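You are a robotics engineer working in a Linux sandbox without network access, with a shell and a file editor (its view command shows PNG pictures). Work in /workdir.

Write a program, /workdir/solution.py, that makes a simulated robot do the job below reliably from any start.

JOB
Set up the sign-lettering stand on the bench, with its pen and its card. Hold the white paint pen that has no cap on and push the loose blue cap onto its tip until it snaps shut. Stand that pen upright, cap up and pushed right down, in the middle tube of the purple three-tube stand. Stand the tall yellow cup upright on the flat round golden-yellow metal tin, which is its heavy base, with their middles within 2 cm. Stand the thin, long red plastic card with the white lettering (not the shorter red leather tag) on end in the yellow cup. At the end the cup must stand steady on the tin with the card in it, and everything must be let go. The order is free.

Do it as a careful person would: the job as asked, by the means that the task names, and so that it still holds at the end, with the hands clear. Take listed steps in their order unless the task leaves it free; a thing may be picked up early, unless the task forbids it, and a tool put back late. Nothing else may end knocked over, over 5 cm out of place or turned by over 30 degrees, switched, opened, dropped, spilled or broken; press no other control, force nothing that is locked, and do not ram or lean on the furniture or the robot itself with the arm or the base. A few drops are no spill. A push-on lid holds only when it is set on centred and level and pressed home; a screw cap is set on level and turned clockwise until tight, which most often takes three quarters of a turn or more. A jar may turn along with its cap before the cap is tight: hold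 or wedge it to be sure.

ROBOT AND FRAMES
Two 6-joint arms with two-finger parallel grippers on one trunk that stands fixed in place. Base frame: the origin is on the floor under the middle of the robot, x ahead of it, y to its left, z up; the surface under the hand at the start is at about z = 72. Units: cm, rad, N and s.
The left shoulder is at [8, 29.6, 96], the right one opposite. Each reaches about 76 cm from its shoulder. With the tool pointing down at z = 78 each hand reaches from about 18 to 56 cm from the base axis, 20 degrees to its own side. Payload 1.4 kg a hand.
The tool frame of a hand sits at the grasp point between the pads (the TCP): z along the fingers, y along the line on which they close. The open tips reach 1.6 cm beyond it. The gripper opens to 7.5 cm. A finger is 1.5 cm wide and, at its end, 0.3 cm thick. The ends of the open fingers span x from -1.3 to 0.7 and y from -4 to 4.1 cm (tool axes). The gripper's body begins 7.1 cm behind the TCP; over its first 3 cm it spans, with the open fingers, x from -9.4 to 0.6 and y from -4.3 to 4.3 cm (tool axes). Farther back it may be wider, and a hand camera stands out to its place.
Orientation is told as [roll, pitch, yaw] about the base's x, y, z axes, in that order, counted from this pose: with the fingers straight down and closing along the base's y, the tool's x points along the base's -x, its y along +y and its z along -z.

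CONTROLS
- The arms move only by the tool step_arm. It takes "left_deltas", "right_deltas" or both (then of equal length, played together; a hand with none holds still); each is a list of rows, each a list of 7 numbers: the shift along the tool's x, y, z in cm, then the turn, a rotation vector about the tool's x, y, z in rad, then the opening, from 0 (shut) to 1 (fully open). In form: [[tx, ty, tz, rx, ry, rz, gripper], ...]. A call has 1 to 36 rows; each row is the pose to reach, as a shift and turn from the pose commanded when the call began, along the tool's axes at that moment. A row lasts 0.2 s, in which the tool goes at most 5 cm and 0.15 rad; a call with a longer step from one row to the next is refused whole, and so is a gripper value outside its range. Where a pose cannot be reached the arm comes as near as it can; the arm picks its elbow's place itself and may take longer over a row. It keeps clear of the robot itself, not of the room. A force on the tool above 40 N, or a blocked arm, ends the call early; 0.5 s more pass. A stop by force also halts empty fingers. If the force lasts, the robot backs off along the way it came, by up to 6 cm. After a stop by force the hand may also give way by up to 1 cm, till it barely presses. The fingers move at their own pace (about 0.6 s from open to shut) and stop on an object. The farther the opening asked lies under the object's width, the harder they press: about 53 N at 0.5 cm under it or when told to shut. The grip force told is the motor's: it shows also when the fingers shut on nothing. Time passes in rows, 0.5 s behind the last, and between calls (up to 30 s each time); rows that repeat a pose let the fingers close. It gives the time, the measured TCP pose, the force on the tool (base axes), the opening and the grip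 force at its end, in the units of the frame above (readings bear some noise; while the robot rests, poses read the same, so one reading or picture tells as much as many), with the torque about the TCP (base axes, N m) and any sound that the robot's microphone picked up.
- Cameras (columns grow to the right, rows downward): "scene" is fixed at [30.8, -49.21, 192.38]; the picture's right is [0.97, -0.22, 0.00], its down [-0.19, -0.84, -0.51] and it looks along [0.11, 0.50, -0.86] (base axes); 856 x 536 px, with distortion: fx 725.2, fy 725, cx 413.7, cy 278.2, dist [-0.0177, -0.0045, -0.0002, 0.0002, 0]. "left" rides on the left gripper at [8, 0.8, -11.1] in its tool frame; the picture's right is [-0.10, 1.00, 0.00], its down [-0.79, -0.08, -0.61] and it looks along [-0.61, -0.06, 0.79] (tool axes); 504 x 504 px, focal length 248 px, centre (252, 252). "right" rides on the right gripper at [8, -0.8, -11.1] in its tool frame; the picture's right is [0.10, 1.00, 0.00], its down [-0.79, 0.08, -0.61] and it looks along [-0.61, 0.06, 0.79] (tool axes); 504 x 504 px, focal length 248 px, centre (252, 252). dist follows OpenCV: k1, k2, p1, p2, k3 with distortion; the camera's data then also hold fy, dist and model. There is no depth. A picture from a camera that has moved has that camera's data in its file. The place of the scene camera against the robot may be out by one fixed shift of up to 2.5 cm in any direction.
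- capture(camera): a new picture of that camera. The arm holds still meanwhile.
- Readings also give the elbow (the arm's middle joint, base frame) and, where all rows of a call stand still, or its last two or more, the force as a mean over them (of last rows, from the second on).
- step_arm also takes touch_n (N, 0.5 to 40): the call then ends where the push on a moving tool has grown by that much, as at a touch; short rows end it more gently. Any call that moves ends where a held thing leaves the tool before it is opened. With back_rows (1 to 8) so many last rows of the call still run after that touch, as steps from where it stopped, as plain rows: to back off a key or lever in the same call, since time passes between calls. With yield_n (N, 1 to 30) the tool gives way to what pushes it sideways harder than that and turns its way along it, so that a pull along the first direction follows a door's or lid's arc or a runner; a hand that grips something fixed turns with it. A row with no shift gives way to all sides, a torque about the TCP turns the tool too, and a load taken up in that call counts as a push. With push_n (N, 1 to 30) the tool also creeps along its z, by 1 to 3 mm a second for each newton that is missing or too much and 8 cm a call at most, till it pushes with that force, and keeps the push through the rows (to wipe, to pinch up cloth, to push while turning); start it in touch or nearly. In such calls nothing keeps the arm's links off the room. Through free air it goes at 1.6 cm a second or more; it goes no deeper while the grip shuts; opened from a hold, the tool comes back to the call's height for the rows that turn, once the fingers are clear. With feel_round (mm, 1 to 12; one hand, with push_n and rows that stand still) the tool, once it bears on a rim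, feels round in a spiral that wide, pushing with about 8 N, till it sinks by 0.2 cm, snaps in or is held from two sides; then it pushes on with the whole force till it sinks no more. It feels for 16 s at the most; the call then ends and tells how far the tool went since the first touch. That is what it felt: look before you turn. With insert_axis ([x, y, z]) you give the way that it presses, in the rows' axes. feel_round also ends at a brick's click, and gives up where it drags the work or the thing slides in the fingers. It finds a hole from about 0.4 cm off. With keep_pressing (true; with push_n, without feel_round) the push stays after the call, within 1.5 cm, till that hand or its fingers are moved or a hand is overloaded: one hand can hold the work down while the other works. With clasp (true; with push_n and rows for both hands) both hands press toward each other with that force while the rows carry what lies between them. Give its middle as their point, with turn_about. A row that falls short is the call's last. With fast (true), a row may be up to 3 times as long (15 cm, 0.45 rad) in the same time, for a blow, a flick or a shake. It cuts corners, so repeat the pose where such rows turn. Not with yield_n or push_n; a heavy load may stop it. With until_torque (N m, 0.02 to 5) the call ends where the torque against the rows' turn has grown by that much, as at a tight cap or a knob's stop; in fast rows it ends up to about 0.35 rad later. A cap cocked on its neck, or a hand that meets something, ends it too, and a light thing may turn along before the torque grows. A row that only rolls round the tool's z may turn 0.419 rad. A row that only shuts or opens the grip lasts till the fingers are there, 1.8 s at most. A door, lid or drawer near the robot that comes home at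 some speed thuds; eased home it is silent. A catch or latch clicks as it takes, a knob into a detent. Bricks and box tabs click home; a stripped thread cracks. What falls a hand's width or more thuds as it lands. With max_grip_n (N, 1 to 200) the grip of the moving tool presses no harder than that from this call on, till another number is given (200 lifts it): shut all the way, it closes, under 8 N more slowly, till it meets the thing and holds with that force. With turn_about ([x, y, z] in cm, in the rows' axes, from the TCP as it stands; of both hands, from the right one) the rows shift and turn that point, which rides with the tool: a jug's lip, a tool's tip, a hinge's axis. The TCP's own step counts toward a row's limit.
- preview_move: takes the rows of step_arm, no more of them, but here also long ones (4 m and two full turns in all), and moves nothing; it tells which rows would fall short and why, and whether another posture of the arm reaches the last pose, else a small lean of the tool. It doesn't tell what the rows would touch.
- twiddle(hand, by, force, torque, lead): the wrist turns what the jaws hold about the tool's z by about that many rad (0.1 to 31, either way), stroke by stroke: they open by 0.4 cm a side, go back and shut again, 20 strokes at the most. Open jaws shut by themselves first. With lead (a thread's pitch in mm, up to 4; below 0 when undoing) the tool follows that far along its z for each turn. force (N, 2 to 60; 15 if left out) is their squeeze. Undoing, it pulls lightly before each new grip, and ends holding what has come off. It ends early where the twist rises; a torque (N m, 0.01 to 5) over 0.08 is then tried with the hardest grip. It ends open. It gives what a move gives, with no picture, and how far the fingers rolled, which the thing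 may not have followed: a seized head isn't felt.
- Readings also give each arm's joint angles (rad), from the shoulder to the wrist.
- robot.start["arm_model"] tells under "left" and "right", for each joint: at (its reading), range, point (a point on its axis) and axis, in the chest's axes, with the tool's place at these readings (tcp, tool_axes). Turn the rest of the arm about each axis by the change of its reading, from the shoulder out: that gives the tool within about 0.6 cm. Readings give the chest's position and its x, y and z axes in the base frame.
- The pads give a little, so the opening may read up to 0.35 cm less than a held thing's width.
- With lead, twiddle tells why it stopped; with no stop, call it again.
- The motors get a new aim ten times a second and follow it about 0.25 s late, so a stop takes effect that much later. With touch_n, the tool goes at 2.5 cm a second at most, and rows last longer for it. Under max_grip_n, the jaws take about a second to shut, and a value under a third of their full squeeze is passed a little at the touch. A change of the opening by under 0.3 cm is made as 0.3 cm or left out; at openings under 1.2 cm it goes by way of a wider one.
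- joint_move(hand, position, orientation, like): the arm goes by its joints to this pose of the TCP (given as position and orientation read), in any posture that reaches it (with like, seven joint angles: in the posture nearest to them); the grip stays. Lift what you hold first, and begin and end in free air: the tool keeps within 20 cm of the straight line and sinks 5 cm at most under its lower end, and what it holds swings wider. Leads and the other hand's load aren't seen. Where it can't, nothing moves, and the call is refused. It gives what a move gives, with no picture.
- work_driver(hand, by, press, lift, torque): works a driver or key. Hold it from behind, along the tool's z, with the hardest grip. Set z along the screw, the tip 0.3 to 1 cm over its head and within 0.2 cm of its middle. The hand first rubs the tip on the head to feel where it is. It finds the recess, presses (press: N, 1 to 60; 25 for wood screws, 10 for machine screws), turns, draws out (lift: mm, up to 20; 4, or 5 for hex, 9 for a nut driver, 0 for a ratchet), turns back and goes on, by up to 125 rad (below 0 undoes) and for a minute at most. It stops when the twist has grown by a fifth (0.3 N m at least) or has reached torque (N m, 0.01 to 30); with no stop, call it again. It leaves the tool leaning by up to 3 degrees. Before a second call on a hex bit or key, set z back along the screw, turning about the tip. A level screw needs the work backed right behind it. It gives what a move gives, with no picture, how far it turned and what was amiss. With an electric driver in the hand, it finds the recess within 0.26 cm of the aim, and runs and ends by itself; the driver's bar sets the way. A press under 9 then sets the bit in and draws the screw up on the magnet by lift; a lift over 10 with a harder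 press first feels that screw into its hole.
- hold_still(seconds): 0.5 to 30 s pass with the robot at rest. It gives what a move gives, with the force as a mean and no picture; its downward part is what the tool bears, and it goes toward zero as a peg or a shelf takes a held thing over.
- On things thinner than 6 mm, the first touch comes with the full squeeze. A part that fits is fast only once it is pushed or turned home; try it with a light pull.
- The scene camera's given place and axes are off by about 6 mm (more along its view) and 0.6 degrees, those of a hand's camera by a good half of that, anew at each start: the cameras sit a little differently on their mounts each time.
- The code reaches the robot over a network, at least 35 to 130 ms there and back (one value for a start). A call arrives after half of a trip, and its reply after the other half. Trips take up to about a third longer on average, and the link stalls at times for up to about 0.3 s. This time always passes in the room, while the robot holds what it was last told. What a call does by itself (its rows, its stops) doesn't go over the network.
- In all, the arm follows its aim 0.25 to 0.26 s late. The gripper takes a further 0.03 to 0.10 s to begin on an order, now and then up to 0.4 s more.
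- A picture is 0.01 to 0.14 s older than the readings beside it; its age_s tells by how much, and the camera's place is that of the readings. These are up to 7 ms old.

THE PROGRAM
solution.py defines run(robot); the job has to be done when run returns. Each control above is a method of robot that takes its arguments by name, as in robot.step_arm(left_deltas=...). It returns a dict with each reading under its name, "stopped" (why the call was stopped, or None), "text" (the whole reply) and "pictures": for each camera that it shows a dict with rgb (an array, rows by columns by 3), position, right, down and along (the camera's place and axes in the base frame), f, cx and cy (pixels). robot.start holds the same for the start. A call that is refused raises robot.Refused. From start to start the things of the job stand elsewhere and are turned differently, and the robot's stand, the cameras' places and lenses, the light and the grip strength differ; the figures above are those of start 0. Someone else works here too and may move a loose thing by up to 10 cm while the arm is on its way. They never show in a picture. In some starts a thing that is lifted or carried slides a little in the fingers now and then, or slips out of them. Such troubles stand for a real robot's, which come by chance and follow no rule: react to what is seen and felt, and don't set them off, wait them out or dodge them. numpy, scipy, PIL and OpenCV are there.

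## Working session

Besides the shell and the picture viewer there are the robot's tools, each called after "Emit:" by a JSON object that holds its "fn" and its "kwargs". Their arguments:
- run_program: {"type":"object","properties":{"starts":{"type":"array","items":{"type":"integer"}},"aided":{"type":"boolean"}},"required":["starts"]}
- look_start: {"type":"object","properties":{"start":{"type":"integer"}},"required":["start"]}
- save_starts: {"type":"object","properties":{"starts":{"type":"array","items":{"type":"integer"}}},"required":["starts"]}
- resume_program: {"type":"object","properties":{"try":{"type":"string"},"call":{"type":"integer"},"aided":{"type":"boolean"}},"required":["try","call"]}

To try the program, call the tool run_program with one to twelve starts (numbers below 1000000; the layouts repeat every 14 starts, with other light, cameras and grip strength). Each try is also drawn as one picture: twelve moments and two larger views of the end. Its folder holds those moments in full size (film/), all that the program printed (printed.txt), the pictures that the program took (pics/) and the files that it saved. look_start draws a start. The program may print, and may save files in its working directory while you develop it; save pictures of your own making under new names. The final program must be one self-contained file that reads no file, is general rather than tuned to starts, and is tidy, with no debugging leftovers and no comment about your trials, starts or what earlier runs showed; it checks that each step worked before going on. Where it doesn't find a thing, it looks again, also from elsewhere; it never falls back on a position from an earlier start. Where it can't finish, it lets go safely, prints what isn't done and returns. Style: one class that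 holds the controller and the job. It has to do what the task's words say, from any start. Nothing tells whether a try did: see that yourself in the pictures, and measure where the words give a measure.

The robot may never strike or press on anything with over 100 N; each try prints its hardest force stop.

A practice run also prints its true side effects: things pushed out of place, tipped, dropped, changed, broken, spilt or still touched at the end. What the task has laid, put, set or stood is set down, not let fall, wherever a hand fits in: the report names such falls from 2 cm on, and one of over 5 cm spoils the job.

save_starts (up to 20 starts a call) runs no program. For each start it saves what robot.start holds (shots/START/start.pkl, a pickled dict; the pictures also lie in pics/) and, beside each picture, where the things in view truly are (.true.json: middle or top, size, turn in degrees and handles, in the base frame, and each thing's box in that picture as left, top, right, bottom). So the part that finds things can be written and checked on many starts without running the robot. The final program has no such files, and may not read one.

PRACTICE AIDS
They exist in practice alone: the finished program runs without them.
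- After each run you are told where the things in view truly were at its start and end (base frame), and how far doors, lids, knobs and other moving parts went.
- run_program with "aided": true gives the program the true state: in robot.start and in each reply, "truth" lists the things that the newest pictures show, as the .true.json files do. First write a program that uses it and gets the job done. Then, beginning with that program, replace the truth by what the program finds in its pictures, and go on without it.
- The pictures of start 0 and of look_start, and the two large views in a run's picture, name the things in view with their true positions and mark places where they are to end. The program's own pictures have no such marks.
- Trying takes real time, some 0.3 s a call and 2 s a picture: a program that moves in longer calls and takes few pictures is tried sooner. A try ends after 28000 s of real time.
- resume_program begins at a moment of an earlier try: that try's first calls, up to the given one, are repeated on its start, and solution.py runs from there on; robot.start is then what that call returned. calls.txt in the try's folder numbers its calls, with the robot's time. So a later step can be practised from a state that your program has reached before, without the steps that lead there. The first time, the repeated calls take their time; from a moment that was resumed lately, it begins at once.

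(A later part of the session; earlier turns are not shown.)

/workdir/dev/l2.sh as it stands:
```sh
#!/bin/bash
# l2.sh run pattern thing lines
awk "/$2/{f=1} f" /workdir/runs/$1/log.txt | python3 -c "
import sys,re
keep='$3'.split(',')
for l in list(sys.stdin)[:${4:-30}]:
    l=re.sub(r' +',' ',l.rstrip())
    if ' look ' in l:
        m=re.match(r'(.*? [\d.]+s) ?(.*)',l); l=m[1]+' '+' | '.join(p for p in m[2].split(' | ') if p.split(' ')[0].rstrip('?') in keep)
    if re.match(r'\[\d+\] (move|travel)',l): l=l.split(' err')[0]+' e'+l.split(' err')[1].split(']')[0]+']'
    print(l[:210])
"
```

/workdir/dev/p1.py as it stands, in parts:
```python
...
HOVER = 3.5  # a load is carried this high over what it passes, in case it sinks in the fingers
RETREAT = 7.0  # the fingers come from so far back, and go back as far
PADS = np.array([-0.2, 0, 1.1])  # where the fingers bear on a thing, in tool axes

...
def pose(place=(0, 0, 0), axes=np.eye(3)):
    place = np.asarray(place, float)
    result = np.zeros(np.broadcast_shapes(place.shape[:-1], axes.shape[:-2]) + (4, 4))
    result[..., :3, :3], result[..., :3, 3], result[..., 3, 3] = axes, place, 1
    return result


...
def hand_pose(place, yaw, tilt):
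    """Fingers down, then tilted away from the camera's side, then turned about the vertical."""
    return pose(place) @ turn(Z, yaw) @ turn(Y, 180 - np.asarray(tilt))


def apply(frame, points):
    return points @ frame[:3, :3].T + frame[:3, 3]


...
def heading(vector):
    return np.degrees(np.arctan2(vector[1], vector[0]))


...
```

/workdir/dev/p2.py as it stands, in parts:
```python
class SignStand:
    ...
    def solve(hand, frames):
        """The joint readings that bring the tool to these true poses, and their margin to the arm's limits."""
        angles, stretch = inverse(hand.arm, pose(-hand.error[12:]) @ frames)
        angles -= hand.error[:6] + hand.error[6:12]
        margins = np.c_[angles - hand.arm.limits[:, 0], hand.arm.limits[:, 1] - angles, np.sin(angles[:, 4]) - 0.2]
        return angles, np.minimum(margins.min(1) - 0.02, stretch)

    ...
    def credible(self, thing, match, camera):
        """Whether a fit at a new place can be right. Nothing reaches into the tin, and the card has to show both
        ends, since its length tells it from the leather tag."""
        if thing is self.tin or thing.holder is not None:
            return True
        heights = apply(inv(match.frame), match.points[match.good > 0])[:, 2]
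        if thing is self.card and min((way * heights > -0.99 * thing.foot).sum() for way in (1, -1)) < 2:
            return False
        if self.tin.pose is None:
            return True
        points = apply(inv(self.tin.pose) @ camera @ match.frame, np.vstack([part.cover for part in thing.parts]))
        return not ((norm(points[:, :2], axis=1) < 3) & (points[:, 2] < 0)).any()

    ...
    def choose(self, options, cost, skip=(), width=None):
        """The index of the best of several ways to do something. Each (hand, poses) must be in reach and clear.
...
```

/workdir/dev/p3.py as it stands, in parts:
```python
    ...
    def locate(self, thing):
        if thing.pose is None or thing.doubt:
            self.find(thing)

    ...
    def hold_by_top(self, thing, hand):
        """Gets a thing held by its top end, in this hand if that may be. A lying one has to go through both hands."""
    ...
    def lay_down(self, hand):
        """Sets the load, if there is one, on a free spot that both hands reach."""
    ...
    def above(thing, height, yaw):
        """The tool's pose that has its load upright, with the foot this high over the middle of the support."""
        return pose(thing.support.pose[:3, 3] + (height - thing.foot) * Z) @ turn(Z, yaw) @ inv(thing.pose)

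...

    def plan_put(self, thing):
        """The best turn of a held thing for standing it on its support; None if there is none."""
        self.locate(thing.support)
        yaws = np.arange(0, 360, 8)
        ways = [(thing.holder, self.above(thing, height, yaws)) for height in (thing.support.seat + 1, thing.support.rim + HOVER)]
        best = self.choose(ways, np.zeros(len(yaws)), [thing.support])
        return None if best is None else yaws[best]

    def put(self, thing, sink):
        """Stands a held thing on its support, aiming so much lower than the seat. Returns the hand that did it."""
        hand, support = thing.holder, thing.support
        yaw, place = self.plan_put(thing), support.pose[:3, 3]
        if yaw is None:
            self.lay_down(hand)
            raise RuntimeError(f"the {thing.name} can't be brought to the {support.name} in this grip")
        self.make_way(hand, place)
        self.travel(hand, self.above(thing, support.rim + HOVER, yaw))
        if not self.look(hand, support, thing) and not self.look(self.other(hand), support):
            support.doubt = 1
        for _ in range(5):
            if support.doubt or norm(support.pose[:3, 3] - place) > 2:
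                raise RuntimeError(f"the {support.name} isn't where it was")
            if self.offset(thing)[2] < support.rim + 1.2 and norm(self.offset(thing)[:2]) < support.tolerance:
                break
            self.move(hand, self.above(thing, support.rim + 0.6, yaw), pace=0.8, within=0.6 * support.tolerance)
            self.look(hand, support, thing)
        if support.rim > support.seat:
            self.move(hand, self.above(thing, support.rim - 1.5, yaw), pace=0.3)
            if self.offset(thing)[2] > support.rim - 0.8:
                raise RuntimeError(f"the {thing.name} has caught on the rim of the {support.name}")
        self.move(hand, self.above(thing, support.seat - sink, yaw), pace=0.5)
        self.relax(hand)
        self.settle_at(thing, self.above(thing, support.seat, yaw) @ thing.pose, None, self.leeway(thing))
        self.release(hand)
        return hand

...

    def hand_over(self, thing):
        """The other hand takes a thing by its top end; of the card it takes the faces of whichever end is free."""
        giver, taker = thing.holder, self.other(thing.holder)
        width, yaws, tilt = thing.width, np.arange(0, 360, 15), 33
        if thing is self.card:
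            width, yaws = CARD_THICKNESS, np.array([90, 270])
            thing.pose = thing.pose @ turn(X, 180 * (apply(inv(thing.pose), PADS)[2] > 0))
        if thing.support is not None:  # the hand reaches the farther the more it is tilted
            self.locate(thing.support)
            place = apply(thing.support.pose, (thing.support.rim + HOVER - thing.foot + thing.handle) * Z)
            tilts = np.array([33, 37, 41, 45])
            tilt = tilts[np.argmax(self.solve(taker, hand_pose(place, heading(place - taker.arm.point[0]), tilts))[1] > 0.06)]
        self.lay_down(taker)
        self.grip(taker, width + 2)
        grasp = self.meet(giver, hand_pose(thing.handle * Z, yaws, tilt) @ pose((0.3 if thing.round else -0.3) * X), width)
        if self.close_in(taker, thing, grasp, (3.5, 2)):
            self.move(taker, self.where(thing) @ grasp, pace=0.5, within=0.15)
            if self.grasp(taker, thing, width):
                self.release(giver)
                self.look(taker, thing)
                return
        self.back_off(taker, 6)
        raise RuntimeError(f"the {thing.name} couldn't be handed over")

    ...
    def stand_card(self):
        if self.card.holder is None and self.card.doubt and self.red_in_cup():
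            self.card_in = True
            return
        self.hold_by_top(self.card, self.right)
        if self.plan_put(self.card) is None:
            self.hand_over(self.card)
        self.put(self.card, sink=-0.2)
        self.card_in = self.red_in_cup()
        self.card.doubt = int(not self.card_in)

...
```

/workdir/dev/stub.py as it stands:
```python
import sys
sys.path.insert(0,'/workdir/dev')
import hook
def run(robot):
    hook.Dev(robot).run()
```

```bash
cd /workdir; export OMP_NUM_THREADS=1 OPENBLAS_NUM_THREADS=1; python3 - <<'E'
import re
def sub(f,a,b):
    s=open(f).read(); assert s.count(a)==1,(f,a,s.count(a)); open(f,'w').write(s.replace(a,b))
sub('dev/p2.py','''        """Whether a fit at a new place can be right. Nothing reaches into the tin, and the card has to show both
        ends, since its length tells it from the leather tag."""
        if thing is self.tin or thing.holder is not None:
            return True
''','''        """Whether a fit at a new place can be right. Nothing reaches into the tin. The card has to show both ends,
        since its length tells it from the leather tag, and if it is held by its edges, a face that glare hasn't paled."""
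        if thing is self.card and thing.holder is not None and thing.holder.held_width > 1:
            return abs(match.frame[:3, 0] @ match.frame[:3, 3]) > 0.2 * norm(match.frame[:3, 3])
        if thing is self.tin or thing.holder is not None:
            return True
''')
sub('dev/p3.py','''        if thing.support is not None:  # the hand reaches the farther the more it is tilted
            self.locate(thing.support)
            place = apply(thing.support.pose, (thing.support.rim + HOVER - thing.foot + thing.handle) * Z)
            tilts = np.array([33, 37, 41, 45])
            tilt = tilts[np.argmax(self.solve(taker, hand_pose(place, heading(place - taker.arm.point[0]), tilts))[1] > 0.06)]
''','''        if thing.support is not None:
            tilt = TILTS[self.ease(taker, thing).argmax()]
''')
sub('dev/p3.py','''    def hand_over(self, thing):
''','''    def ease(self, hand, thing):
        """For each tilt of a grip from above, how well the hand gets a thing over its support; 1 is with room to spare."""
        self.locate(thing.support)
        place = apply(thing.support.pose, (thing.support.rim + HOVER - thing.foot + thing.handle) * Z)
        return np.minimum(self.solve(hand, hand_pose(place, heading(place - hand.arm.point[0]), TILTS))[1] / 0.4, 1)

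    def hand_over(self, thing):
''')
sub('dev/p3.py','width, yaws, tilt = thing.width, np.arange(0, 360, 15), 33','width, yaws, tilt = thing.width, np.arange(0, 360, 15), TILTS[0]')
sub('dev/p3.py','''        self.hold_by_top(self.card, self.right)
        if self.plan_put(self.card) is None:
            self.hand_over(self.card)
        self.put(self.card, sink=-0.2)
''','''        self.hold_by_top(self.card, max(self.right, self.left, key=lambda hand: self.ease(hand, self.card).max()))
        self.put(self.card, sink=-0.4)
''')
sub('dev/p3.py','''    def plan_put(self, thing):
        """The best turn of a held thing for standing it on its support; None if there is none."""
        self.locate(thing.support)
        yaws = np.arange(0, 360, 8)
        ways = [(thing.holder, self.above(thing, height, yaws)) for height in (thing.support.seat + 1, thing.support.rim + HOVER)]
        best = self.choose(ways, np.zeros(len(yaws)), [thing.support])
        return None if best is None else yaws[best]

    def put(self, thing, sink):
        """Stands a held thing on its support, aiming so much lower than the seat. Returns the hand that did it."""
        hand, support = thing.holder, thing.support
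        yaw, place = self.plan_put(thing), support.pose[:3, 3]
        if yaw is None:
            self.lay_down(hand)
            raise RuntimeError(f"the {thing.name} can't be brought to the {support.name} in this grip")
''','''    def put(self, thing, sink):
        """Stands a held thing on its support, aiming so much lower than the seat. Returns the hand that did it."""
        hand, support, yaws = thing.holder, thing.support, np.arange(0, 360, 8)
        self.locate(support)
        ways = [(hand, self.above(thing, height, yaws)) for height in (support.seat + 1, support.rim + HOVER)]
        best = self.choose(ways, np.zeros(len(yaws)), [support])
        if best is None:
            self.lay_down(hand)
            raise RuntimeError(f"the {thing.name} can't be brought to the {support.name} in this grip")
        yaw, place = yaws[best], support.pose[:3, 3]
''')
sub('dev/p1.py','''PADS = np.array''','''TILTS = np.array([33, 37, 41, 45])  # of a grip from above: the more the hand is tilted, the farther it reaches
PADS = np.array''')
E
python3 dev/rp.py 021_start1011 200 | cut -c1-250; time python3 dev/dry.py 'range(14)' | cut -c1-200
```

```text
[200] look l ['card'] False 0.3s stand q0.91 s0.4 m4[-0.09 0.66 0.02] | tin q1.00 s0.4 m1[-0.02 0.61 0.03] | cup q0.94 s0.6 m3[-0.02 0.6 -0.02] | card? q0.96 s0.4 m-1 | pen q0.83 s0.6 m7[-0.14 0.68 0.03]
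0/0  ok t284 cpu3 p1 l1 []  
1/0  ok t267 cpu3 p1 l1 []  
2/0  ok t278 cpu3 p1 l1 []  
3/0  ok t283 cpu3 p1 l1 []  
4/0  ok t280 cpu3 p1 l1 []  
5/0  ok t279 cpu3 p1 l1 []  
6/0  ok t281 cpu3 p1 l1 []  
7/0  ok t267 cpu3 p1 l1 []  
8/0  ok t277 cpu3 p1 l1 []  
9/0  ok t286 cpu3 p1 l1 []  
10/0  ok t281 cpu3 p1 l1 []  
11/0  ok t281 cpu3 p1 l1 []  
12/0  ok t280 cpu3 p1 l1 []  
13/0  ok t277 cpu3 p1 l1 []  
real	0m20.450s
user	0m38.997s
sys	0m1.068s
```

```bash
cd /workdir; export OMP_NUM_THREADS=1 OPENBLAS_NUM_THREADS=1; time python3 dev/dry.py 'range(14)' tin 'range(4)' > /tmp/d1.txt; grep -c " ok " /tmp/d1.txt; wc -l < /tmp/d1.txt; grep "FAIL\|UNDONE\|{" /tmp/d1.txt | cut -c1-260; awk '{print $(NF>0)}' /tmp/d1.txt >/dev/null; grep -o " p[0-9]* l[0-9]*" /tmp/d1.txt | sort | uniq -c
```

```text
56
56
7/703 tin [ 6.8 -1.6] -5 ok t349 cpu4 p1 l2 ['lay_down:left', "FAIL stand_pen:/put:pen: the pen can't be brought to the stand in this grip", 'hand_over:pen']  
     54  p1 l1
      2  p1 l2
real	1m21.929s
user	2m35.885s
sys	0m4.463s
```

```bash
cd /workdir; mkdir -p bak/v22 && cp dev/p[123].py bak/v22/; cp dev/stub.py solution.py; awk 'length>120{print FILENAME":"FNR": "length}' dev/p1.py dev/p2.py dev/p3.py | tr '\n' ' '; python3 -m pyflakes --version 2>&1 | head -1; python3 -m black --version 2>&1 | head -1
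```

```text
dev/p1.py:115: 122 dev/p1.py:143: 122 dev/p1.py:146: 130 dev/p1.py:148: 124 dev/p1.py:186: 126 dev/p1.py:191: 124 dev/p1.py:255: 122 dev/p1.py:269: 126 dev/p1.py:324: 122 dev/p2.py:61: 128 dev/p2.py:174: 129 dev/p2.py:191: 128 dev/p2.py:202: 124 dev/p2.py:215: 125 dev/p2.py:219: 122 dev/p2.py:259: 122 dev/p2.py:261: 128 dev/p2.py:276: 122 dev/p2.py:336: 125 dev/p2.py:375: 135 dev/p2.py:436: 124 dev/p2.py:441: 129 dev/p2.py:455: 128 dev/p2.py:481: 124 dev/p3.py:14: 127 dev/p3.py:103: 121 dev/p3.py:206: 131 dev/p3.py:210: 126 dev/p3.py:221: 122 dev/p3.py:276: 133 dev/p3.py:278: 134 dev/p3.py:283: 131 dev/p3.py:297: 123 dev/p3.py:313: 123 dev/p3.py:363: 123 
python3.13: No module named pyflakes
python3.13: No module named black
```

Emit:
{"fn": "run_program", "kwargs": {"starts": [2000,2001,2002,2003,2004,2005,2006,2007,2008,2009,2010,2011], "aided": true}}

```text
start 2000: the program ran to its end; ended at 296 s after 184 calls; force stops 0; side effects: none; picture: runs/022_start2000/film.png
truly, at the start (base frame, cm): paint pen middle [50.1, -9.9, 72.8], turned 91.0 degrees; paint pen stand middle well top [54.0, 10.0, 72.8], turned 0.0 degrees; pen cup middle [50.1, 34.8, 76.5], turned -50.0 degrees; wax tin middle [48.3, 0.3, 73.0], turned -102.0 degrees; colour swatch middle [39.8, 11.7, 72.2], turned 170.0 degrees; pen tub top [50.1, 34.8, 72.4], turned -50.0 degrees; wheeled stand middle [10.5, 299.0, 33.7], turned 0.0 degrees; paint pen cap middle [48.0, -28.0, 74.0], turned 0.0 degrees; paint pen stand middle [54.0, 10.0, 74.4], turned 0.0 degrees; badge back middle [61.2, -40.0, 72.3], turned -88.0 degrees; badge front middle [61.2, -48.5, 72.3], turned -88.0 degrees; ball bearing middle [60.5, -28.5, 72.3], turned -92.0 degrees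; printed vase middle [65.1, 27.1, 76.5], turned 20.0 degrees
truly, at the end (base frame, cm): paint pen middle [54.3, 9.8, 78.9], turned 98.0 degrees; paint pen stand middle well top [54.0, 10.0, 72.8], turned 0.0 degrees; pen cup middle [47.9, -0.1, 78.5], turned -90.0 degrees; wax tin middle [48.3, 0.3, 73.0], turned -102.0 degrees; colour swatch middle [47.7, -0.2, 78.1], turned 116.0 degrees; pen tub top [47.9, -0.1, 74.4], turned -90.0 degrees; wheeled stand middle [10.5, 299.0, 33.7], turned 0.0 degrees; paint pen cap middle [54.3, 9.8, 84.3], turned 99.0 degrees; paint pen stand middle [54.0, 10.0, 74.4], turned 0.0 degrees; ball bearing middle [60.5, -28.5, 72.3], turned -92.0 degrees; idler wheel middle [61.2, -20.0, 72.9], turned -88.0 degrees; printed vase middle [65.1, 27.1, 76.5], turned 20.0 degrees; game turret middle [54.0, 50.0, 74.8], turned -95.0 degrees; badge back middle [61.2, -40.0, 72.3], turned -88.0 degrees; ball bearing middle [64.5, -30.0, 72.3], turned -88.0 degrees; printed vase middle [65.2, 38.0, 76.5], turned 0.0 degrees
truly, parts that move: bench scale tare button slides from 0 (shut) to 3 (open) mm: -0 at the start, -0 to -0 on the way, -0 at the end; bench scale power switch turns from 0 (shut) to 24 (open) degrees: -0 at the start, -0 to -0 on the way, -0 at the end; insert press power switch turns from 0 (shut) to 24 (open) degrees: -0 at the start, -0 to -0 on the way, -0 at the end
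The sign-lettering stand is set up.

start 2001: the program ran to its end; ended at 317 s after 196 calls; force stops 0; side effects: none; picture: runs/022_start2001/film.png
truly, at the start (base frame, cm): paint pen middle [50.1, -4.9, 72.8], turned 91.0 degrees; paint pen stand middle well top [54.0, 15.0, 72.8], turned 0.0 degrees; pen cup middle [46.4, 32.9, 76.5], turned -83.0 degrees; wax tin middle [49.2, 5.7, 73.0], turned -5.0 degrees; colour swatch middle [35.1, 18.8, 72.2], turned -111.0 degrees; wheeled stand middle [10.5, 304.0, 33.7], turned 0.0 degrees; badge front middle [61.2, -43.5, 72.3], turned -88.0 degrees; paint pen cap middle [48.0, -23.0, 74.0], turned 0.0 degrees; badge back middle [61.2, -35.0, 72.3], turned -88.0 degrees; leather key tag middle [63.0, -53.0, 72.2], turned -88.0 degrees; paint pen stand middle [54.0, 15.0, 74.4], turned 0.0 degrees; badge front middle [68.0, -42.0, 72.3], turned -95.0 degrees; leather key tag middle [68.0, -52.5, 72.2], turned -95.0 degrees; ball bearing middle [60.5, -23.5, 72.3], turned -92.0 degrees; badge back middle [68.0, -34.0, 72.3], turned -95.0 degrees; leather key tag middle [68.0, -61.0, 72.2], turned -92.0 degrees
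truly, at the end (base frame, cm): paint pen middle [54.3, 14.9, 78.9], turned 104.0 degrees; paint pen stand middle well top [54.0, 15.0, 72.8], turned 0.0 degrees; pen cup middle [49.1, 5.4, 78.5], turned -102.0 degrees; wax tin middle [49.2, 5.7, 73.0], turned -5.0 degrees; colour swatch middle [49.8, 5.8, 78.1], turned 121.0 degrees; pen tub top [49.1, 5.4, 74.4], turned -102.0 degrees; wheeled stand middle [10.5, 304.0, 33.7], turned 0.0 degrees; paint pen cap middle [54.3, 14.9, 84.3], turned -16.0 degrees; paint pen stand middle [54.0, 15.0, 74.4], turned 0.0 degrees; ball bearing middle [60.5, -23.5, 72.3], turned -92.0 degrees; badge back middle [61.2, -35.0, 72.3], turned -88.0 degrees; idler wheel middle [61.2, -15.0, 72.9], turned -88.0 degrees; printed vase middle [65.1, 32.1, 76.5], turned 20.0 degrees; ball bearing middle [64.5, -25.0, 72.3], turned -88.0 degrees; paint pot cap middle [67.5, 17.5, 77.2], turned -92.0 degrees; badge front middle [61.2, -43.5, 72.3], turned -88.0 degrees
truly, parts that move: bench scale tare button slides from 0 (shut) to 3 (open) mm: -0 at the start, -0 to -0 on the way, -0 at the end; insert press power switch turns from 0 (shut) to 24 (open) degrees: -0 at the start, -0 to -0 on the way, -0 at the end
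The sign-lettering stand is set up.

start 2002: the program ran to its end; ended at 546 s after 330 calls; force stops 0; side effects: none; picture: runs/022_start2002/film.png
truly, at the start (base frame, cm): paint pen middle [50.1, -4.9, 72.8], turned 91.0 degrees; paint pen stand middle well top [54.0, 15.0, 72.8], turned 0.0 degrees; pen cup middle [52.8, 40.6, 76.5], turned -63.0 degrees; wax tin middle [48.9, 4.0, 73.0], turned 24.0 degrees; colour swatch middle [48.7, 32.1, 72.2], turned -156.0 degrees; wheeled stand middle [10.5, 304.0, 33.7], turned 0.0 degrees; paint pen cap middle [48.0, -23.0, 74.0], turned 0.0 degrees; badge front middle [61.2, -43.5, 72.3], turned -88.0 degrees; badge back middle [61.2, -35.0, 72.3], turned -88.0 degrees; leather key tag middle [63.0, -53.0, 72.2], turned -88.0 degrees; paint pen stand middle [54.0, 15.0, 74.4], turned 0.0 degrees; badge front middle [68.0, -42.0, 72.3], turned -95.0 degrees; ball bearing middle [60.5, -23.5, 72.3], turned -92.0 degrees; leather key tag middle [68.0, -52.5, 72.2], turned -95.0 degrees; badge back middle [68.0, -34.0, 72.3], turned -95.0 degrees; ball bearing middle [64.5, -25.0, 72.3], turned -88.0 degrees
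truly, at the end (base frame, cm): paint pen middle [54.3, 14.8, 78.9], turned 103.0 degrees; paint pen stand middle well top [54.1, 15.0, 72.8], turned 0.0 degrees; pen cup middle [48.8, 4.0, 78.5], turned -56.0 degrees; wax tin middle [48.9, 4.0, 73.0], turned 24.0 degrees; colour swatch middle [49.0, 4.1, 78.1], turned 127.0 degrees; pen tub top [48.8, 4.0, 74.4], turned -56.0 degrees; wheeled stand middle [10.5, 304.0, 33.7], turned 0.0 degrees; paint pen cap middle [54.3, 14.8, 84.3], turned -34.0 degrees; paint pen stand middle [54.1, 15.0, 74.4], turned 0.0 degrees; ball bearing middle [60.5, -23.5, 72.3], turned -92.0 degrees; badge back middle [61.2, -35.0, 72.3], turned -88.0 degrees; idler wheel middle [61.2, -15.0, 72.9], turned -88.0 degrees; printed vase middle [65.1, 32.1, 76.5], turned 20.0 degrees; ball bearing middle [64.5, -25.0, 72.3], turned -88.0 degrees; paint pot cap middle [67.5, 17.5, 77.2], turned -92.0 degrees; badge front middle [61.2, -43.5, 72.3], turned -88.0 degrees
truly, parts that move: bench scale tare button slides from 0 (shut) to 3 (open) mm: -0 at the start, -0 to -0 on the way, -0 at the end; insert press power switch turns from 0 (shut) to 24 (open) degrees: -0 at the start, -0 to -0 on the way, -0 at the end; bench scale power switch turns from 0 (shut) to 24 (open) degrees: -0 at the start, -0 to -0 on the way, -0 at the end
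stand_cup: the cup has slipped out of the left hand
stand_cup: the cup is not to be found
stand_cup: the cup couldn't be picked up
The sign-lettering stand is set up.

start 2003: the program ran to its end; ended at 306 s after 197 calls; force stops 0; side effects: none; picture: runs/022_start2003/film.png
truly, at the start (base frame, cm): paint pen middle [50.1, -9.9, 72.8], turned 91.0 degrees; paint pen stand middle well top [54.0, 10.0, 72.8], turned 0.0 degrees; pen cup middle [50.1, 33.3, 76.5], turned -119.0 degrees; wax tin middle [46.6, -2.0, 73.0], turned -165.0 degrees; colour swatch middle [51.8, 23.4, 72.2], turned -94.0 degrees; wheeled stand middle [10.5, 299.0, 33.7], turned 0.0 degrees; paint pen cap middle [48.0, -28.0, 74.0], turned 0.0 degrees; badge front middle [61.2, -48.5, 72.3], turned -88.0 degrees; badge back middle [61.2, -40.0, 72.3], turned -88.0 degrees; leather key tag middle [63.0, -58.0, 72.2], turned -88.0 degrees; ball bearing middle [60.5, -28.5, 72.3], turned -92.0 degrees; paint pen stand middle [54.0, 10.0, 74.4], turned 0.0 degrees; badge front middle [68.0, -47.0, 72.3], turned -95.0 degrees; badge back middle [68.0, -39.0, 72.3], turned -95.0 degrees; leather key tag middle [68.0, -57.5, 72.2], turned -95.0 degrees; ball bearing middle [64.5, -30.0, 72.3], turned -88.0 degrees
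truly, at the end (base frame, cm): paint pen middle [54.3, 9.8, 78.9], turned 104.0 degrees; paint pen stand middle well top [54.0, 10.0, 72.8], turned 0.0 degrees; pen cup middle [40.2, -1.3, 78.5], turned -172.0 degrees; wax tin middle [40.2, -0.8, 73.0], turned -170.0 degrees; colour swatch middle [41.0, -0.6, 78.1], turned 62.0 degrees; pen tub top [40.2, -1.3, 74.4], turned -172.0 degrees; wheeled stand middle [10.5, 299.0, 33.7], turned 0.0 degrees; paint pen cap middle [54.3, 9.8, 84.3], turned -15.0 degrees; paint pen stand middle [54.0, 10.0, 74.4], turned 0.0 degrees; ball bearing middle [60.5, -28.5, 72.3], turned -92.0 degrees; idler wheel middle [61.2, -20.0, 72.9], turned -88.0 degrees; printed vase middle [65.1, 27.1, 76.5], turned 20.0 degrees; game turret middle [54.0, 50.0, 74.8], turned -95.0 degrees; badge back middle [61.2, -40.0, 72.3], turned -88.0 degrees; game turret middle [48.0, 56.0, 74.8], turned -88.0 degrees; ball bearing middle [64.5, -30.0, 72.3], turned -88.0 degrees
truly, parts that move: bench scale tare button slides from 0 (shut) to 3 (open) mm: -0 at the start, -0 to -0 on the way, -0 at the end
The sign-lettering stand is set up.

start 2004: the program ran to its end; ended at 291 s after 184 calls; force stops 0; side effects: none; picture: runs/022_start2004/film.png
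truly, at the start (base frame, cm): paint pen middle [50.1, -9.9, 72.8], turned 91.0 degrees; paint pen stand middle well top [54.0, 10.0, 72.8], turned 0.0 degrees; pen cup middle [50.1, 28.3, 76.5], turned 107.0 degrees; wax tin middle [49.1, -1.5, 73.0], turned -80.0 degrees; colour swatch middle [38.4, 27.7, 72.2], turned 103.0 degrees; pen tub top [50.1, 28.3, 72.4], turned 107.0 degrees; wheeled stand middle [10.5, 299.0, 33.7], turned 0.0 degrees; paint pen stand middle [54.0, 10.0, 74.4], turned 0.0 degrees; paint pen cap middle [48.0, -28.0, 74.0], turned 0.0 degrees; printed vase middle [65.1, 27.1, 76.5], turned 20.0 degrees; paint pot cap middle [67.5, 12.5, 77.2], turned -92.0 degrees; printed mount middle [61.0, 1.5, 72.9], turned -88.0 degrees; printed vase middle [65.2, 38.0, 76.5], turned 0.0 degrees; game turret middle [54.0, 50.0, 74.8], turned -95.0 degrees; paint pot middle [67.5, 12.5, 74.7], turned -92.0 degrees; badge back middle [61.2, -40.0, 72.3], turned -88.0 degrees
truly, at the end (base frame, cm): paint pen middle [54.3, 9.8, 78.9], turned -136.0 degrees; paint pen stand middle well top [54.0, 10.0, 72.8], turned 0.0 degrees; pen cup middle [49.1, -1.5, 78.5], turned 78.0 degrees; wax tin middle [49.1, -1.5, 73.0], turned -80.0 degrees; colour swatch middle [49.3, -1.6, 78.1], turned 120.0 degrees; pen tub top [49.1, -1.5, 74.4], turned 78.0 degrees; wheeled stand middle [10.5, 299.0, 33.7], turned 0.0 degrees; paint pen cap middle [54.3, 9.8, 84.3], turned 79.0 degrees; paint pen stand middle [54.0, 10.0, 74.4], turned 0.0 degrees; ball bearing middle [60.5, -28.5, 72.3], turned -92.0 degrees; idler wheel middle [61.2, -20.0, 72.9], turned -88.0 degrees; printed vase middle [65.1, 27.1, 76.5], turned 20.0 degrees; game turret middle [54.0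, 50.0, 74.8], turned -95.0 degrees; badge back middle [61.2, -40.0, 72.3], turned -88.0 degrees; ball bearing middle [64.5, -30.0, 72.3], turned -88.0 degrees; printed vase middle [65.2, 38.0, 76.5], turned 0.0 degrees
truly, parts that move: bench scale tare button slides from 0 (shut) to 3 (open) mm: -0 at the start, -0 to -0 on the way, -0 at the end; insert press power switch turns from 0 (shut) to 24 (open) degrees: -0 at the start, -0 to -0 on the way, -0 at the end
The sign-lettering stand is set up.

start 2005: the program ran to its end; ended at 318 s after 206 calls; force stops 0; side effects: none; picture: runs/022_start2005/film.png
truly, at the start (base frame, cm): paint pen middle [50.1, -14.9, 72.8], turned 91.0 degrees; paint pen stand middle well top [54.0, 5.0, 72.8], turned 0.0 degrees; pen cup middle [46.4, 26.4, 76.5], turned 45.0 degrees; wax tin middle [47.6, -7.4, 73.0], turned -102.0 degrees; colour swatch middle [37.1, 28.0, 72.2], turned -87.0 degrees; wheeled stand middle [10.5, 294.0, 33.7], turned 0.0 degrees; paint pen cap middle [48.0, -33.0, 74.0], turned 0.0 degrees; paint pen stand middle [54.0, 5.0, 74.4], turned 0.0 degrees; printed vase middle [65.1, 22.1, 76.5], turned 20.0 degrees; game turret middle [54.0, 45.0, 74.8], turned -95.0 degrees; printed vase middle [65.2, 33.0, 76.5], turned 0.0 degrees; game turret middle [48.0, 51.0, 74.8], turned -88.0 degrees; paint pot cap middle [67.5, 7.5, 77.2], turned -92.0 degrees; paint pot middle [67.5, 7.5, 74.7], turned -92.0 degrees; badge back middle [61.2, -45.0, 72.3], turned -88.0 degrees; printed mount middle [61.0, -3.5, 72.9], turned -88.0 degrees
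truly, at the end (base frame, cm): paint pen middle [54.2, 4.8, 78.9], turned -47.0 degrees; paint pen stand middle well top [54.0, 5.0, 72.8], turned 0.0 degrees; pen cup middle [47.6, -7.6, 78.5], turned 10.0 degrees; wax tin middle [47.6, -7.4, 73.0], turned -102.0 degrees; colour swatch middle [47.8, -7.4, 78.1], turned 127.0 degrees; pen tub top [47.6, -7.6, 74.4], turned 10.0 degrees; wheeled stand middle [10.5, 294.0, 33.7], turned 0.0 degrees; paint pen cap middle [54.2, 4.8, 84.3], turned 57.0 degrees; idler wheel middle [61.2, -25.0, 72.9], turned -88.0 degrees; ball bearing middle [60.5, -33.5, 72.3], turned -92.0 degrees; paint pen stand middle [54.0, 5.0, 74.4], turned 0.0 degrees; printed vase middle [65.1, 22.1, 76.5], turned 20.0 degrees; printed vase middle [65.2, 33.0, 76.5], turned 0.0 degrees; brass insert middle [60.5, -10.5, 72.6], turned -92.0 degrees; ball bearing middle [64.5, -35.0, 72.3], turned -88.0 degrees; brass insert middle [64.0, -12.5, 72.6], turned -88.0 degrees
truly, parts that move: bench scale tare button slides from 0 (shut) to 3 (open) mm: -0 at the start, -0 to -0 on the way, -0 at the end; insert press power switch turns from 0 (shut) to 24 (open) degrees: -0 at the start, -0 to -0 on the way, -0 at the end
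The sign-lettering stand is set up.

start 2006: the program ran to its end; ended at 346 s after 239 calls; force stops 0; side effects: none; picture: runs/022_start2006/film.png
truly, at the start (base frame, cm): paint pen middle [45.1, -14.9, 72.8], turned 91.0 degrees; paint pen stand middle well top [49.0, 5.0, 72.8], turned 0.0 degrees; pen cup middle [44.7, 31.1, 76.5], turned 170.0 degrees; wax tin middle [39.8, -5.8, 73.0], turned 32.0 degrees; colour swatch middle [50.9, 15.9, 72.2], turned -42.0 degrees; pen tub top [44.7, 31.1, 72.4], turned 170.0 degrees; wheeled stand middle [5.5, 294.0, 33.7], turned 0.0 degrees; paint pen cap middle [43.0, -33.0, 74.0], turned 0.0 degrees; paint pen stand middle [49.0, 5.0, 74.4], turned 0.0 degrees; printed vase middle [60.1, 22.1, 76.5], turned 20.0 degrees; paint pot cap middle [62.5, 7.5, 77.2], turned -92.0 degrees; badge back middle [56.2, -45.0, 72.3], turned -88.0 degrees; ball bearing middle [55.5, -33.5, 72.3], turned -92.0 degrees; badge front middle [56.2, -53.5, 72.3], turned -88.0 degrees; printed mount middle [56.0, -3.5, 72.9], turned -88.0 degrees; paint pot middle [62.5, 7.5, 74.7], turned -92.0 degrees
truly, at the end (base frame, cm): paint pen middle [49.2, 4.9, 78.9], turned 95.0 degrees; paint pen stand middle well top [49.0, 5.0, 72.8], turned 0.0 degrees; pen cup middle [39.8, -6.0, 78.5], turned 119.0 degrees; wax tin middle [39.8, -5.8, 73.0], turned 32.0 degrees; colour swatch middle [40.5, -5.3, 78.1], turned -17.0 degrees; pen tub top [39.8, -6.0, 74.4], turned 119.0 degrees; wheeled stand middle [5.5, 294.0, 33.7], turned 0.0 degrees; paint pen cap middle [49.2, 4.9, 84.3], turned -4.0 degrees; game turret middle [49.0, 45.0, 74.8], turned -95.0 degrees; idler wheel middle [56.2, -25.0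, 72.9], turned -88.0 degrees; ball bearing middle [55.5, -33.5, 72.3], turned -92.0 degrees; printed vase middle [60.1, 22.1, 76.5], turned 20.0 degrees; game turret middle [43.0, 51.0, 74.8], turned -88.0 degrees; printed vase middle [60.2, 33.0, 76.5], turned 0.0 degrees; paint pen stand middle [49.0, 5.0, 74.4], turned 0.0 degrees; brass insert middle [55.5, -10.5, 72.6], turned -92.0 degrees
truly, parts that move: bench scale tare button slides from 0 (shut) to 3 (open) mm: -0 at the start, -0 to -0 on the way, -0 at the end; bench scale power switch turns from 0 (shut) to 24 (open) degrees: -0 at the start, -0 to -0 on the way, -0 at the end
The sign-lettering stand is set up.

start 2007: the program ran to its end; ended at 295 s after 193 calls; force stops 0; side effects: none; picture: runs/022_start2007/film.png
truly, at the start (base frame, cm): paint pen middle [50.1, -9.9, 72.8], turned 91.0 degrees; paint pen stand middle well top [54.0, 10.0, 72.8], turned 0.0 degrees; pen cup middle [53.1, 32.0, 76.5], turned -138.0 degrees; wax tin middle [49.8, -1.3, 73.0], turned 98.0 degrees; colour swatch middle [37.4, 13.6, 72.2], turned -18.0 degrees; paint pen stand middle [54.0, 10.0, 74.4], turned 0.0 degrees; printed vase middle [65.1, 27.1, 76.5], turned 20.0 degrees; paint pen cap middle [48.0, -28.0, 74.0], turned 0.0 degrees; printed vase middle [65.2, 38.0, 76.5], turned 0.0 degrees; game turret middle [54.0, 50.0, 74.8], turned -95.0 degrees; badge front middle [61.2, -48.5, 72.3], turned -88.0 degrees; badge back middle [61.2, -40.0, 72.3], turned -88.0 degrees; paint pot cap middle [67.5, 12.5, 77.2], turned -92.0 degrees; game turret middle [48.0, 56.0, 74.8], turned -88.0 degrees; paint pot middle [67.5, 12.5, 74.7], turned -92.0 degrees; leather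 key tag middle [63.0, -58.0, 72.2], turned -88.0 degrees
truly, at the end (base frame, cm): paint pen middle [54.3, 9.8, 78.9], turned 98.0 degrees; paint pen stand middle well top [54.0, 10.0, 72.8], turned 0.0 degrees; pen cup middle [49.8, -1.4, 78.5], turned -178.0 degrees; wax tin middle [49.8, -1.3, 73.0], turned 98.0 degrees; colour swatch middle [50.3, -1.2, 78.1], turned 41.0 degrees; pen tub top [49.8, -1.4, 74.4], turned -178.0 degrees; paint pen cap middle [54.3, 9.8, 84.3], turned 23.0 degrees; paint pen stand middle [54.0, 10.0, 74.4], turned 0.0 degrees; ball bearing middle [60.5, -28.5, 72.3], turned -92.0 degrees; idler wheel middle [61.2, -20.0, 72.9], turned -88.0 degrees; printed vase middle [65.1, 27.1, 76.5], turned 20.0 degrees; game turret middle [54.0, 50.0, 74.8], turned -95.0 degrees; badge back middle [61.2, -40.0, 72.3], turned -88.0 degrees; ball bearing middle [64.5, -30.0, 72.3], turned -88.0 degrees; printed vase middle [65.2, 38.0, 76.5], turned 0.0 degrees; game turret middle [48.0, 56.0, 74.8], turned -88.0 degrees
truly, parts that move: bench scale tare button slides from 0 (shut) to 3 (open) mm: -0 at the start, -0 to -0 on the way, -0 at the end; insert press power switch turns from 0 (shut) to 24 (open) degrees: -0 at the start, -0 to -0 on the way, -0 at the end
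The sign-lettering stand is set up.

start 2008: the program ran to its end; ended at 316 s after 203 calls; force stops 0; side effects: none; picture: runs/022_start2008/film.png
truly, at the start (base frame, cm): paint pen middle [55.1, -4.9, 72.8], turned 91.0 degrees; paint pen stand middle well top [59.0, 15.0, 72.8], turned 0.0 degrees; pen cup middle [58.6, 28.3, 76.5], turned -162.0 degrees; wax tin middle [53.0, 4.6, 73.0], turned -16.0 degrees; colour swatch middle [45.5, 21.5, 72.2], turned -70.0 degrees; pen tub top [58.6, 28.3, 72.4], turned -162.0 degrees; paint pen cap middle [53.0, -23.0, 74.0], turned 0.0 degrees; paint pen stand middle [59.0, 15.0, 74.4], turned 0.0 degrees; badge front middle [66.2, -43.5, 72.3], turned -88.0 degrees; badge back middle [66.2, -35.0, 72.3], turned -88.0 degrees; brass eyelet middle [65.0, -61.5, 72.2], turned -88.0 degrees; leather key tag middle [68.0, -53.0, 72.2], turned -88.0 degrees; brass eyelet middle [67.5, -59.5, 72.2], turned -95.0 degrees; brass eyelet middle [68.0, -63.5, 72.2], turned -92.0 degrees; badge front middle [73.0, -42.0, 72.3], turned -95.0 degrees; leather key tag middle [73.0, -52.5, 72.2], turned -95.0 degrees
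truly, at the end (base frame, cm): paint pen middle [59.2, 15.0, 78.9], turned -45.0 degrees; paint pen stand middle well top [59.0, 15.0, 72.8], turned 0.0 degrees; pen cup middle [52.5, 3.9, 78.5], turned 168.0 degrees; wax tin middle [53.0, 4.6, 73.0], turned -16.0 degrees; colour swatch middle [52.9, 4.0, 78.1], turned -62.0 degrees; pen tub top [52.5, 3.9, 74.4], turned 168.0 degrees; paint pen cap middle [59.2, 15.0, 84.3], turned -16.0 degrees; paint pen stand middle [59.0, 15.0, 74.4], turned 0.0 degrees; ball bearing middle [65.5, -23.5, 72.3], turned -92.0 degrees; idler wheel middle [66.2, -15.0, 72.9], turned -88.0 degrees; badge back middle [66.2, -35.0, 72.3], turned -88.0 degrees; printed vase middle [70.1, 32.1, 76.5], turned 20.0 degrees; ball bearing middle [69.5, -25.0, 72.3], turned -88.0 degrees; game turret middle [59.0, 55.0, 74.8], turned -95.0 degrees; paint pot cap middle [72.5, 17.5, 77.2], turned -92.0 degrees; badge front middle [66.2, -43.5, 72.3], turned -88.0 degrees
truly, parts that move: bench scale tare button slides from 0 (shut) to 3 (open) mm: -0 at the start, -0 to -0 on the way, -0 at the end; insert press power switch turns from 0 (shut) to 24 (open) degrees: -0 at the start, -0 to -0 on the way, -0 at the end
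The sign-lettering stand is set up.

start 2009: the program ran to its end; ended at 470 s after 328 calls; force stops 0; side effects: none; picture: runs/022_start2009/film.png
truly, at the start (base frame, cm): paint pen middle [55.1, -9.9, 72.8], turned 91.0 degrees; paint pen stand middle well top [59.0, 10.0, 72.8], turned 0.0 degrees; pen cup middle [60.0, 28.0, 76.5], turned 74.0 degrees; wax tin middle [48.8, -1.7, 73.0], turned 16.0 degrees; colour swatch middle [56.9, 19.0, 72.2], turned 158.0 degrees; pen tub top [60.0, 28.0, 72.4], turned 74.0 degrees; wheeled stand middle [15.5, 299.0, 33.7], turned 0.0 degrees; paint pen cap middle [53.0, -28.0, 74.0], turned 0.0 degrees; idler wheel middle [66.2, -20.0, 72.9], turned -88.0 degrees; brass insert middle [65.5, -5.5, 72.6], turned -92.0 degrees; ball bearing middle [65.5, -28.5, 72.3], turned -92.0 degrees; paint pen stand middle [59.0, 10.0, 74.4], turned 0.0 degrees; brass insert middle [69.0, -7.5, 72.6], turned -88.0 degrees; printed mount middle [66.0, 1.5, 72.9], turned -88.0 degrees; ball bearing middle [69.5, -30.0, 72.3], turned -88.0 degrees; idler wheel middle [73.0, -18.0, 72.9], turned -95.0 degrees
truly, at the end (base frame, cm): paint pen middle [49.3, -9.9, 74.0], turned -177.0 degrees; paint pen stand middle well top [59.0, 10.2, 72.8], turned -1.0 degrees; pen cup middle [60.0, 28.0, 76.5], turned 74.0 degrees; wax tin middle [48.8, -1.7, 73.0], turned 16.0 degrees; colour swatch middle [56.9, 19.0, 72.2], turned 158.0 degrees; pen tub top [60.0, 28.0, 72.4], turned 74.0 degrees; wheeled stand middle [15.5, 299.0, 33.7], turned 0.0 degrees; paint pen cap middle [49.3, -4.7, 75.0], turned 32.0 degrees; paint pen stand middle [59.0, 10.2, 74.4], turned -1.0 degrees; ball bearing middle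 [65.5, -28.5, 72.3], turned -92.0 degrees; idler wheel middle [66.2, -20.0, 72.9], turned -88.0 degrees; game turret middle [59.0, 50.0, 74.8], turned -95.0 degrees; printed vase middle [70.1, 27.1, 76.5], turned 20.0 degrees; game turret middle [53.0, 56.0, 74.8], turned -88.0 degrees; badge back middle [66.2, -40.0, 72.3], turned -88.0 degrees; printed vase middle [70.2, 38.0, 76.5], turned 0.0 degrees
truly, parts that move: insert press power switch turns from 0 (shut) to 24 (open) degrees: -0 at the start, -0 to -0 on the way, -0 at the end
stand_pen: the pen can't be brought to the stand in this grip
stand_pen: the pen couldn't be picked up
stand_pen: the pen couldn't be picked up
stand_pen: the pen couldn't be picked up
stand_pen: the pen couldn't be picked up
stand_pen: the pen couldn't be picked up
stand_pen: the pen couldn't be picked up
stand_pen: the pen couldn't be picked up
Not done: the pen does not stand in the middle tube; the cup does not stand on the tin; the card is not in the cup

start 2010: the program ran to its end; ended at 302 s after 194 calls; force stops 0; side effects: none; picture: runs/022_start2010/film.png
truly, at the start (base frame, cm): paint pen middle [50.1, -9.9, 72.8], turned 91.0 degrees; paint pen stand middle well top [54.0, 10.0, 72.8], turned 0.0 degrees; pen cup middle [53.3, 34.9, 76.5], turned -71.0 degrees; wax tin middle [50.1, -0.8, 73.0], turned 130.0 degrees; colour swatch middle [40.8, 9.9, 72.2], turned 166.0 degrees; pen tub top [53.3, 34.9, 72.4], turned -71.0 degrees; wheeled stand middle [10.5, 299.0, 33.7], turned 0.0 degrees; paint pen stand middle [54.0, 10.0, 74.4], turned 0.0 degrees; paint pen cap middle [48.0, -28.0, 74.0], turned 0.0 degrees; printed vase middle [65.1, 27.1, 76.5], turned 20.0 degrees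; brass insert middle [60.5, -5.5, 72.6], turned -92.0 degrees; game turret middle [54.0, 50.0, 74.8], turned -95.0 degrees; printed vase middle [65.2, 38.0, 76.5], turned 0.0 degrees; paint pot cap middle [67.5, 12.5, 77.2], turned -92.0 degrees; idler wheel middle [61.2, -20.0, 72.9], turned -88.0 degrees; printed mount middle [61.0, 1.5, 72.9], turned -88.0 degrees
truly, at the end (base frame, cm): paint pen middle [54.3, 9.8, 78.9], turned 104.0 degrees; paint pen stand middle well top [54.0, 10.0, 72.8], turned 0.0 degrees; pen cup middle [50.1, -0.9, 78.5], turned -108.0 degrees; wax tin middle [50.1, -0.8, 73.0], turned 130.0 degrees; colour swatch middle [50.2, -0.8, 78.1], turned -53.0 degrees; pen tub top [50.1, -0.9, 74.4], turned -108.0 degrees; wheeled stand middle [10.5, 299.0, 33.7], turned 0.0 degrees; paint pen cap middle [54.3, 9.8, 84.3], turned 49.0 degrees; paint pen stand middle [54.0, 10.0, 74.4], turned 0.0 degrees; ball bearing middle [60.5, -28.5, 72.3], turned -92.0 degrees; idler wheel middle [61.2, -20.0, 72.9], turned -88.0 degrees; printed vase middle [65.1, 27.1, 76.5], turned 20.0 degrees; game turret middle [54.0, 50.0, 74.8], turned -95.0 degrees; badge back middle [61.2, -40.0, 72.3], turned -88.0 degrees; ball bearing middle [64.5, -30.0, 72.3], turned -88.0 degrees; printed vase middle [65.2, 38.0, 76.5], turned 0.0 degrees
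truly, parts that move: bench scale tare button slides from 0 (shut) to 3 (open) mm: -0 at the start, -0 to -0 on the way, -0 at the end; insert press power switch turns from 0 (shut) to 24 (open) degrees: -0 at the start, -0 to -0 on the way, -0 at the end
stand_card: the card couldn't be handed over
stand_card: the right hand has no clear way
The sign-lettering stand is set up.

start 2011: the program ran to its end; ended at 314 s after 202 calls; force stops 0; side effects: none; picture: runs/022_start2011/film.png
truly, at the start (base frame, cm): paint pen middle [50.1, -9.9, 72.8], turned 91.0 degrees; paint pen stand middle well top [54.0, 10.0, 72.8], turned 0.0 degrees; pen cup middle [50.2, 34.4, 76.5], turned 178.0 degrees; wax tin middle [50.4, -1.4, 73.0], turned -95.0 degrees; colour swatch middle [41.6, 33.0, 72.2], turned 156.0 degrees; wheeled stand middle [10.5, 299.0, 33.7], turned 0.0 degrees; paint pen stand middle [54.0, 10.0, 74.4], turned 0.0 degrees; printed vase middle [65.1, 27.1, 76.5], turned 20.0 degrees; printed vase middle [65.2, 38.0, 76.5], turned 0.0 degrees; game turret middle [54.0, 50.0, 74.8], turned -95.0 degrees; paint pot cap middle [67.5, 12.5, 77.2], turned -92.0 degrees; paint pen cap middle [48.0, -28.0, 74.0], turned 0.0 degrees; paint pot middle [67.5, 12.5, 74.7], turned -92.0 degrees; game turret middle [48.0, 56.0, 74.8], turned -88.0 degrees; bench scale tare button middle [72.6, 25.3, 75.6], slid to -0.0 (shut 0.0, open 0.3); printed mount middle [61.0, 1.5, 72.9], turned -88.0 degrees
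truly, at the end (base frame, cm): paint pen middle [54.3, 10.0, 78.9], turned 97.0 degrees; paint pen stand middle well top [54.0, 10.0, 72.8], turned 0.0 degrees; pen cup middle [50.3, -1.5, 78.5], turned 127.0 degrees; wax tin middle [50.4, -1.4, 73.0], turned -95.0 degrees; colour swatch middle [50.2, -1.5, 78.1], turned 33.0 degrees; pen tub top [50.3, -1.5, 74.4], turned 127.0 degrees; wheeled stand middle [10.5, 299.0, 33.7], turned 0.0 degrees; paint pen cap middle [54.3, 10.0, 84.3], turned 20.0 degrees; paint pen stand middle [54.0, 10.0, 74.4], turned 0.0 degrees; ball bearing middle [60.5, -28.5, 72.3], turned -92.0 degrees; idler wheel middle [61.2, -20.0, 72.9], turned -88.0 degrees; printed vase middle [65.1, 27.1, 76.5], turned 20.0 degrees; game turret middle [54.0, 50.0, 74.8], turned -95.0 degrees; badge back middle [61.2, -40.0, 72.3], turned -88.0 degrees; ball bearing middle [64.5, -30.0, 72.3], turned -88.0 degrees; printed vase middle [65.2, 38.0, 76.5], turned 0.0 degrees
truly, parts that move: bench scale tare button slides from 0 (shut) to 3 (open) mm: -0 at the start, -0 to -0 on the way, -0 at the end; insert press power switch turns from 0 (shut) to 24 (open) degrees: -0 at the start, -0 to -0 on the way, -0 at the end; bench scale power switch turns from 0 (shut) to 24 (open) degrees: -0 at the start, -0 to -0 on the way, -0 at the end
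The sign-lettering stand is set up.
```

```bash
cd /workdir; dev/l2.sh 022_start2009 "press_home" pen,stand 60 | cut -c1-170
```

```text
[123] press_home True [-0.01 0.06 3.47] [-0.18 -0.09]
[124] grip right 3.06 w 3.05 f 0.0
[125] move right [42.5 -9.8 87.4] e [0.01 0.04 0.12]
[125] release right
[126] look r ['pen'] True 0.1s stand q0.99 s1.0 m1[-0.03 0.35 0.01] | pen q0.65 s0.9 m1[-0.14 0.26 0.11]
[127] look l ['pen'] True 0.1s pen q0.98 s0.7 m5[-0.1 0.37 0.02]
[127] cap_pen
[128] travel right [ 33. -35.2 96. ] e [-0.17 -0.07 -0.12]
[129] travel left [48.9 -3. 79.2] e [-0.11 0.14 -0.12]
[130] look l ['pen'] True 0.1s pen q0.89 s0.7 m2[-0.02 0.41 -0.17]
[131] move left [48.9 -3. 76.4] e [ 0.01 -0.11 0.21]
[133] grip left 3.22 w 3.21 f 0.0
[134] move left [47.8 2.3 81.2] e [-0.02 0.23 -0.22]
[134] release left
[135] look l ['pen'] False 0.4s pen? q0.89 s0.8 m-1
[135] lay_down left
[135] FAIL put pen the pen can't be brought to the stand in this grip
[135] FAIL stand_pen the pen can't be brought to the stand in this grip
[138] travel left [33. 26. 96.] e [0.05 0.11 0.07]
[139] travel right [46.4 -6.4 88.3] e [ 0.04 0.11 -0.01]
[140] look r ['pen'] True 0.1s stand? q1.00 s0.2 m-1 | pen q0.92 s0.7 m5[ 0.61 -0.17 -1.2 ]
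[140] find pen
[140] lay_down right
[141] grip right 3.58 w 3.56 f 0.0
[143] travel right [ 49.3 -14.2 80.1] e [ 0.18 -0.04 0.18]
[144] look r ['pen'] False 0.3s stand q1.00 s0.5 m1 | pen? q0.72 s0.5 m-1
[145] move right [ 49.1 -15.9 83.9] e [-0.13 -0.09 -0.43]
[146] look r ['pen'] True 0.1s stand q1.00 s0.5 m1 | pen q0.85 s0.7 m100[-0.06 1.95 -1.19]
[147] grip right 3.58 w 3.56 f 0.2
[148] travel right [ 49.2 -12.8 79.8] e [ 0.02 -0.08 -0.06]
[149] look r ['pen'] False 0.3s stand q0.95 s0.6 m2[-0.06 0.14 0.01] | pen? q0.53 s0.6 m-1
[150] move right [ 49.1 -15. 83.4] e [-0.15 -0.16 -0.37]
[151] look r ['pen'] True 0.1s stand q0.89 s0.7 m2 | pen q0.79 s0.7 m12[-0.23 2.23 -1.18]
[152] grip right 3.58 w 3.56 f 0.0
[153] travel right [ 49. -13.1 79.4] e [ 0.31 -0.01 0.22]
[154] look r ['pen'] False 0.3s stand q0.98 s0.7 m3[-0.06 0.14 0.01] | pen? q0.73 s0.3 m-1
[155] move right [ 49.4 -15.6 83. ] e [-0.09 0.13 -0.32]
[156] look r ['pen'] True 0.1s stand q0.96 s0.8 m1 | pen q0.85 s0.6 m24[-0.26 2.36 -1.16]
[157] grip right 3.58 w 3.56 f 0.0
[158] travel right [ 49. -11.7 80.1] e [-0.18 0.08 0.04]
[159] look r ['pen'] False 0.3s stand q0.98 s0.6 m2[-0.06 0.14 0.01] | pen? q0.67 s0.2 m-1
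[160] move right [ 48.8 -13.5 83.8] e [-0.09 0.03 -0.2 ]
[161] look r ['pen'] True 0.1s stand q1.00 s0.6 m4[-0.06 0.15 0.01] | pen q0.73 s0.7 m37[-0.24 1.86 -1.15]
[161] FAIL take right pen the pen couldn't be picked up
[161] FAIL fetch right pen the pen couldn't be picked up
[161] FAIL stand_pen the pen couldn't be picked up
[162] lay_down right
[163] grip right 3.58 w 3.56 f 0.2
[164] travel right [ 49.1 -12.9 79.8] e [ 0.18 -0.06 -0.01]
[165] look r ['pen'] False 0.3s stand q0.82 s0.6 m3[-0.06 0.15 0.01] | pen? q0.56 s0.4 m-1
[166] move right [ 49.2 -14.9 83.4] e [-0.11 -0.15 -0.28]
[167] look r ['pen'] True 0.1s stand q0.98 s0.7 m2 | pen q0.83 s0.7 m20[-0.26 1.97 -1.12]
[168] grip right 3.58 w 3.56 f 0.1
[169] travel right [ 49.1 -12.1 80.1] e [0.02 0.22 0.18]
[170] look r ['pen'] True 0.3s stand q0.86 s0.6 m1[-0.06 0.14 0. ] | pen q0.71 s0.7 m4[-0.27 1.98 -1.11]
[172] move right [ 49. -10.8 77.4] e [ 0.04 0.04 -0.11]
[173] look r ['pen'] False 0.4s stand q0.97 s0.5 m3[-0.05 0.14 0. ] | pen? q0.67 s0.6 m-1
[174] move right [ 49.1 -12.6 81. ] e [-0.16 -0.14 -0.46]
[175] look r ['pen'] False 0.3s stand q1.00 s0.6 m2[-0.05 0.15 0. ] | pen? q0.80 s0.2 m-1
[176] travel right [45.5 -9.9 88.4] e [ 0.02 -0.03 -0.33]
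```

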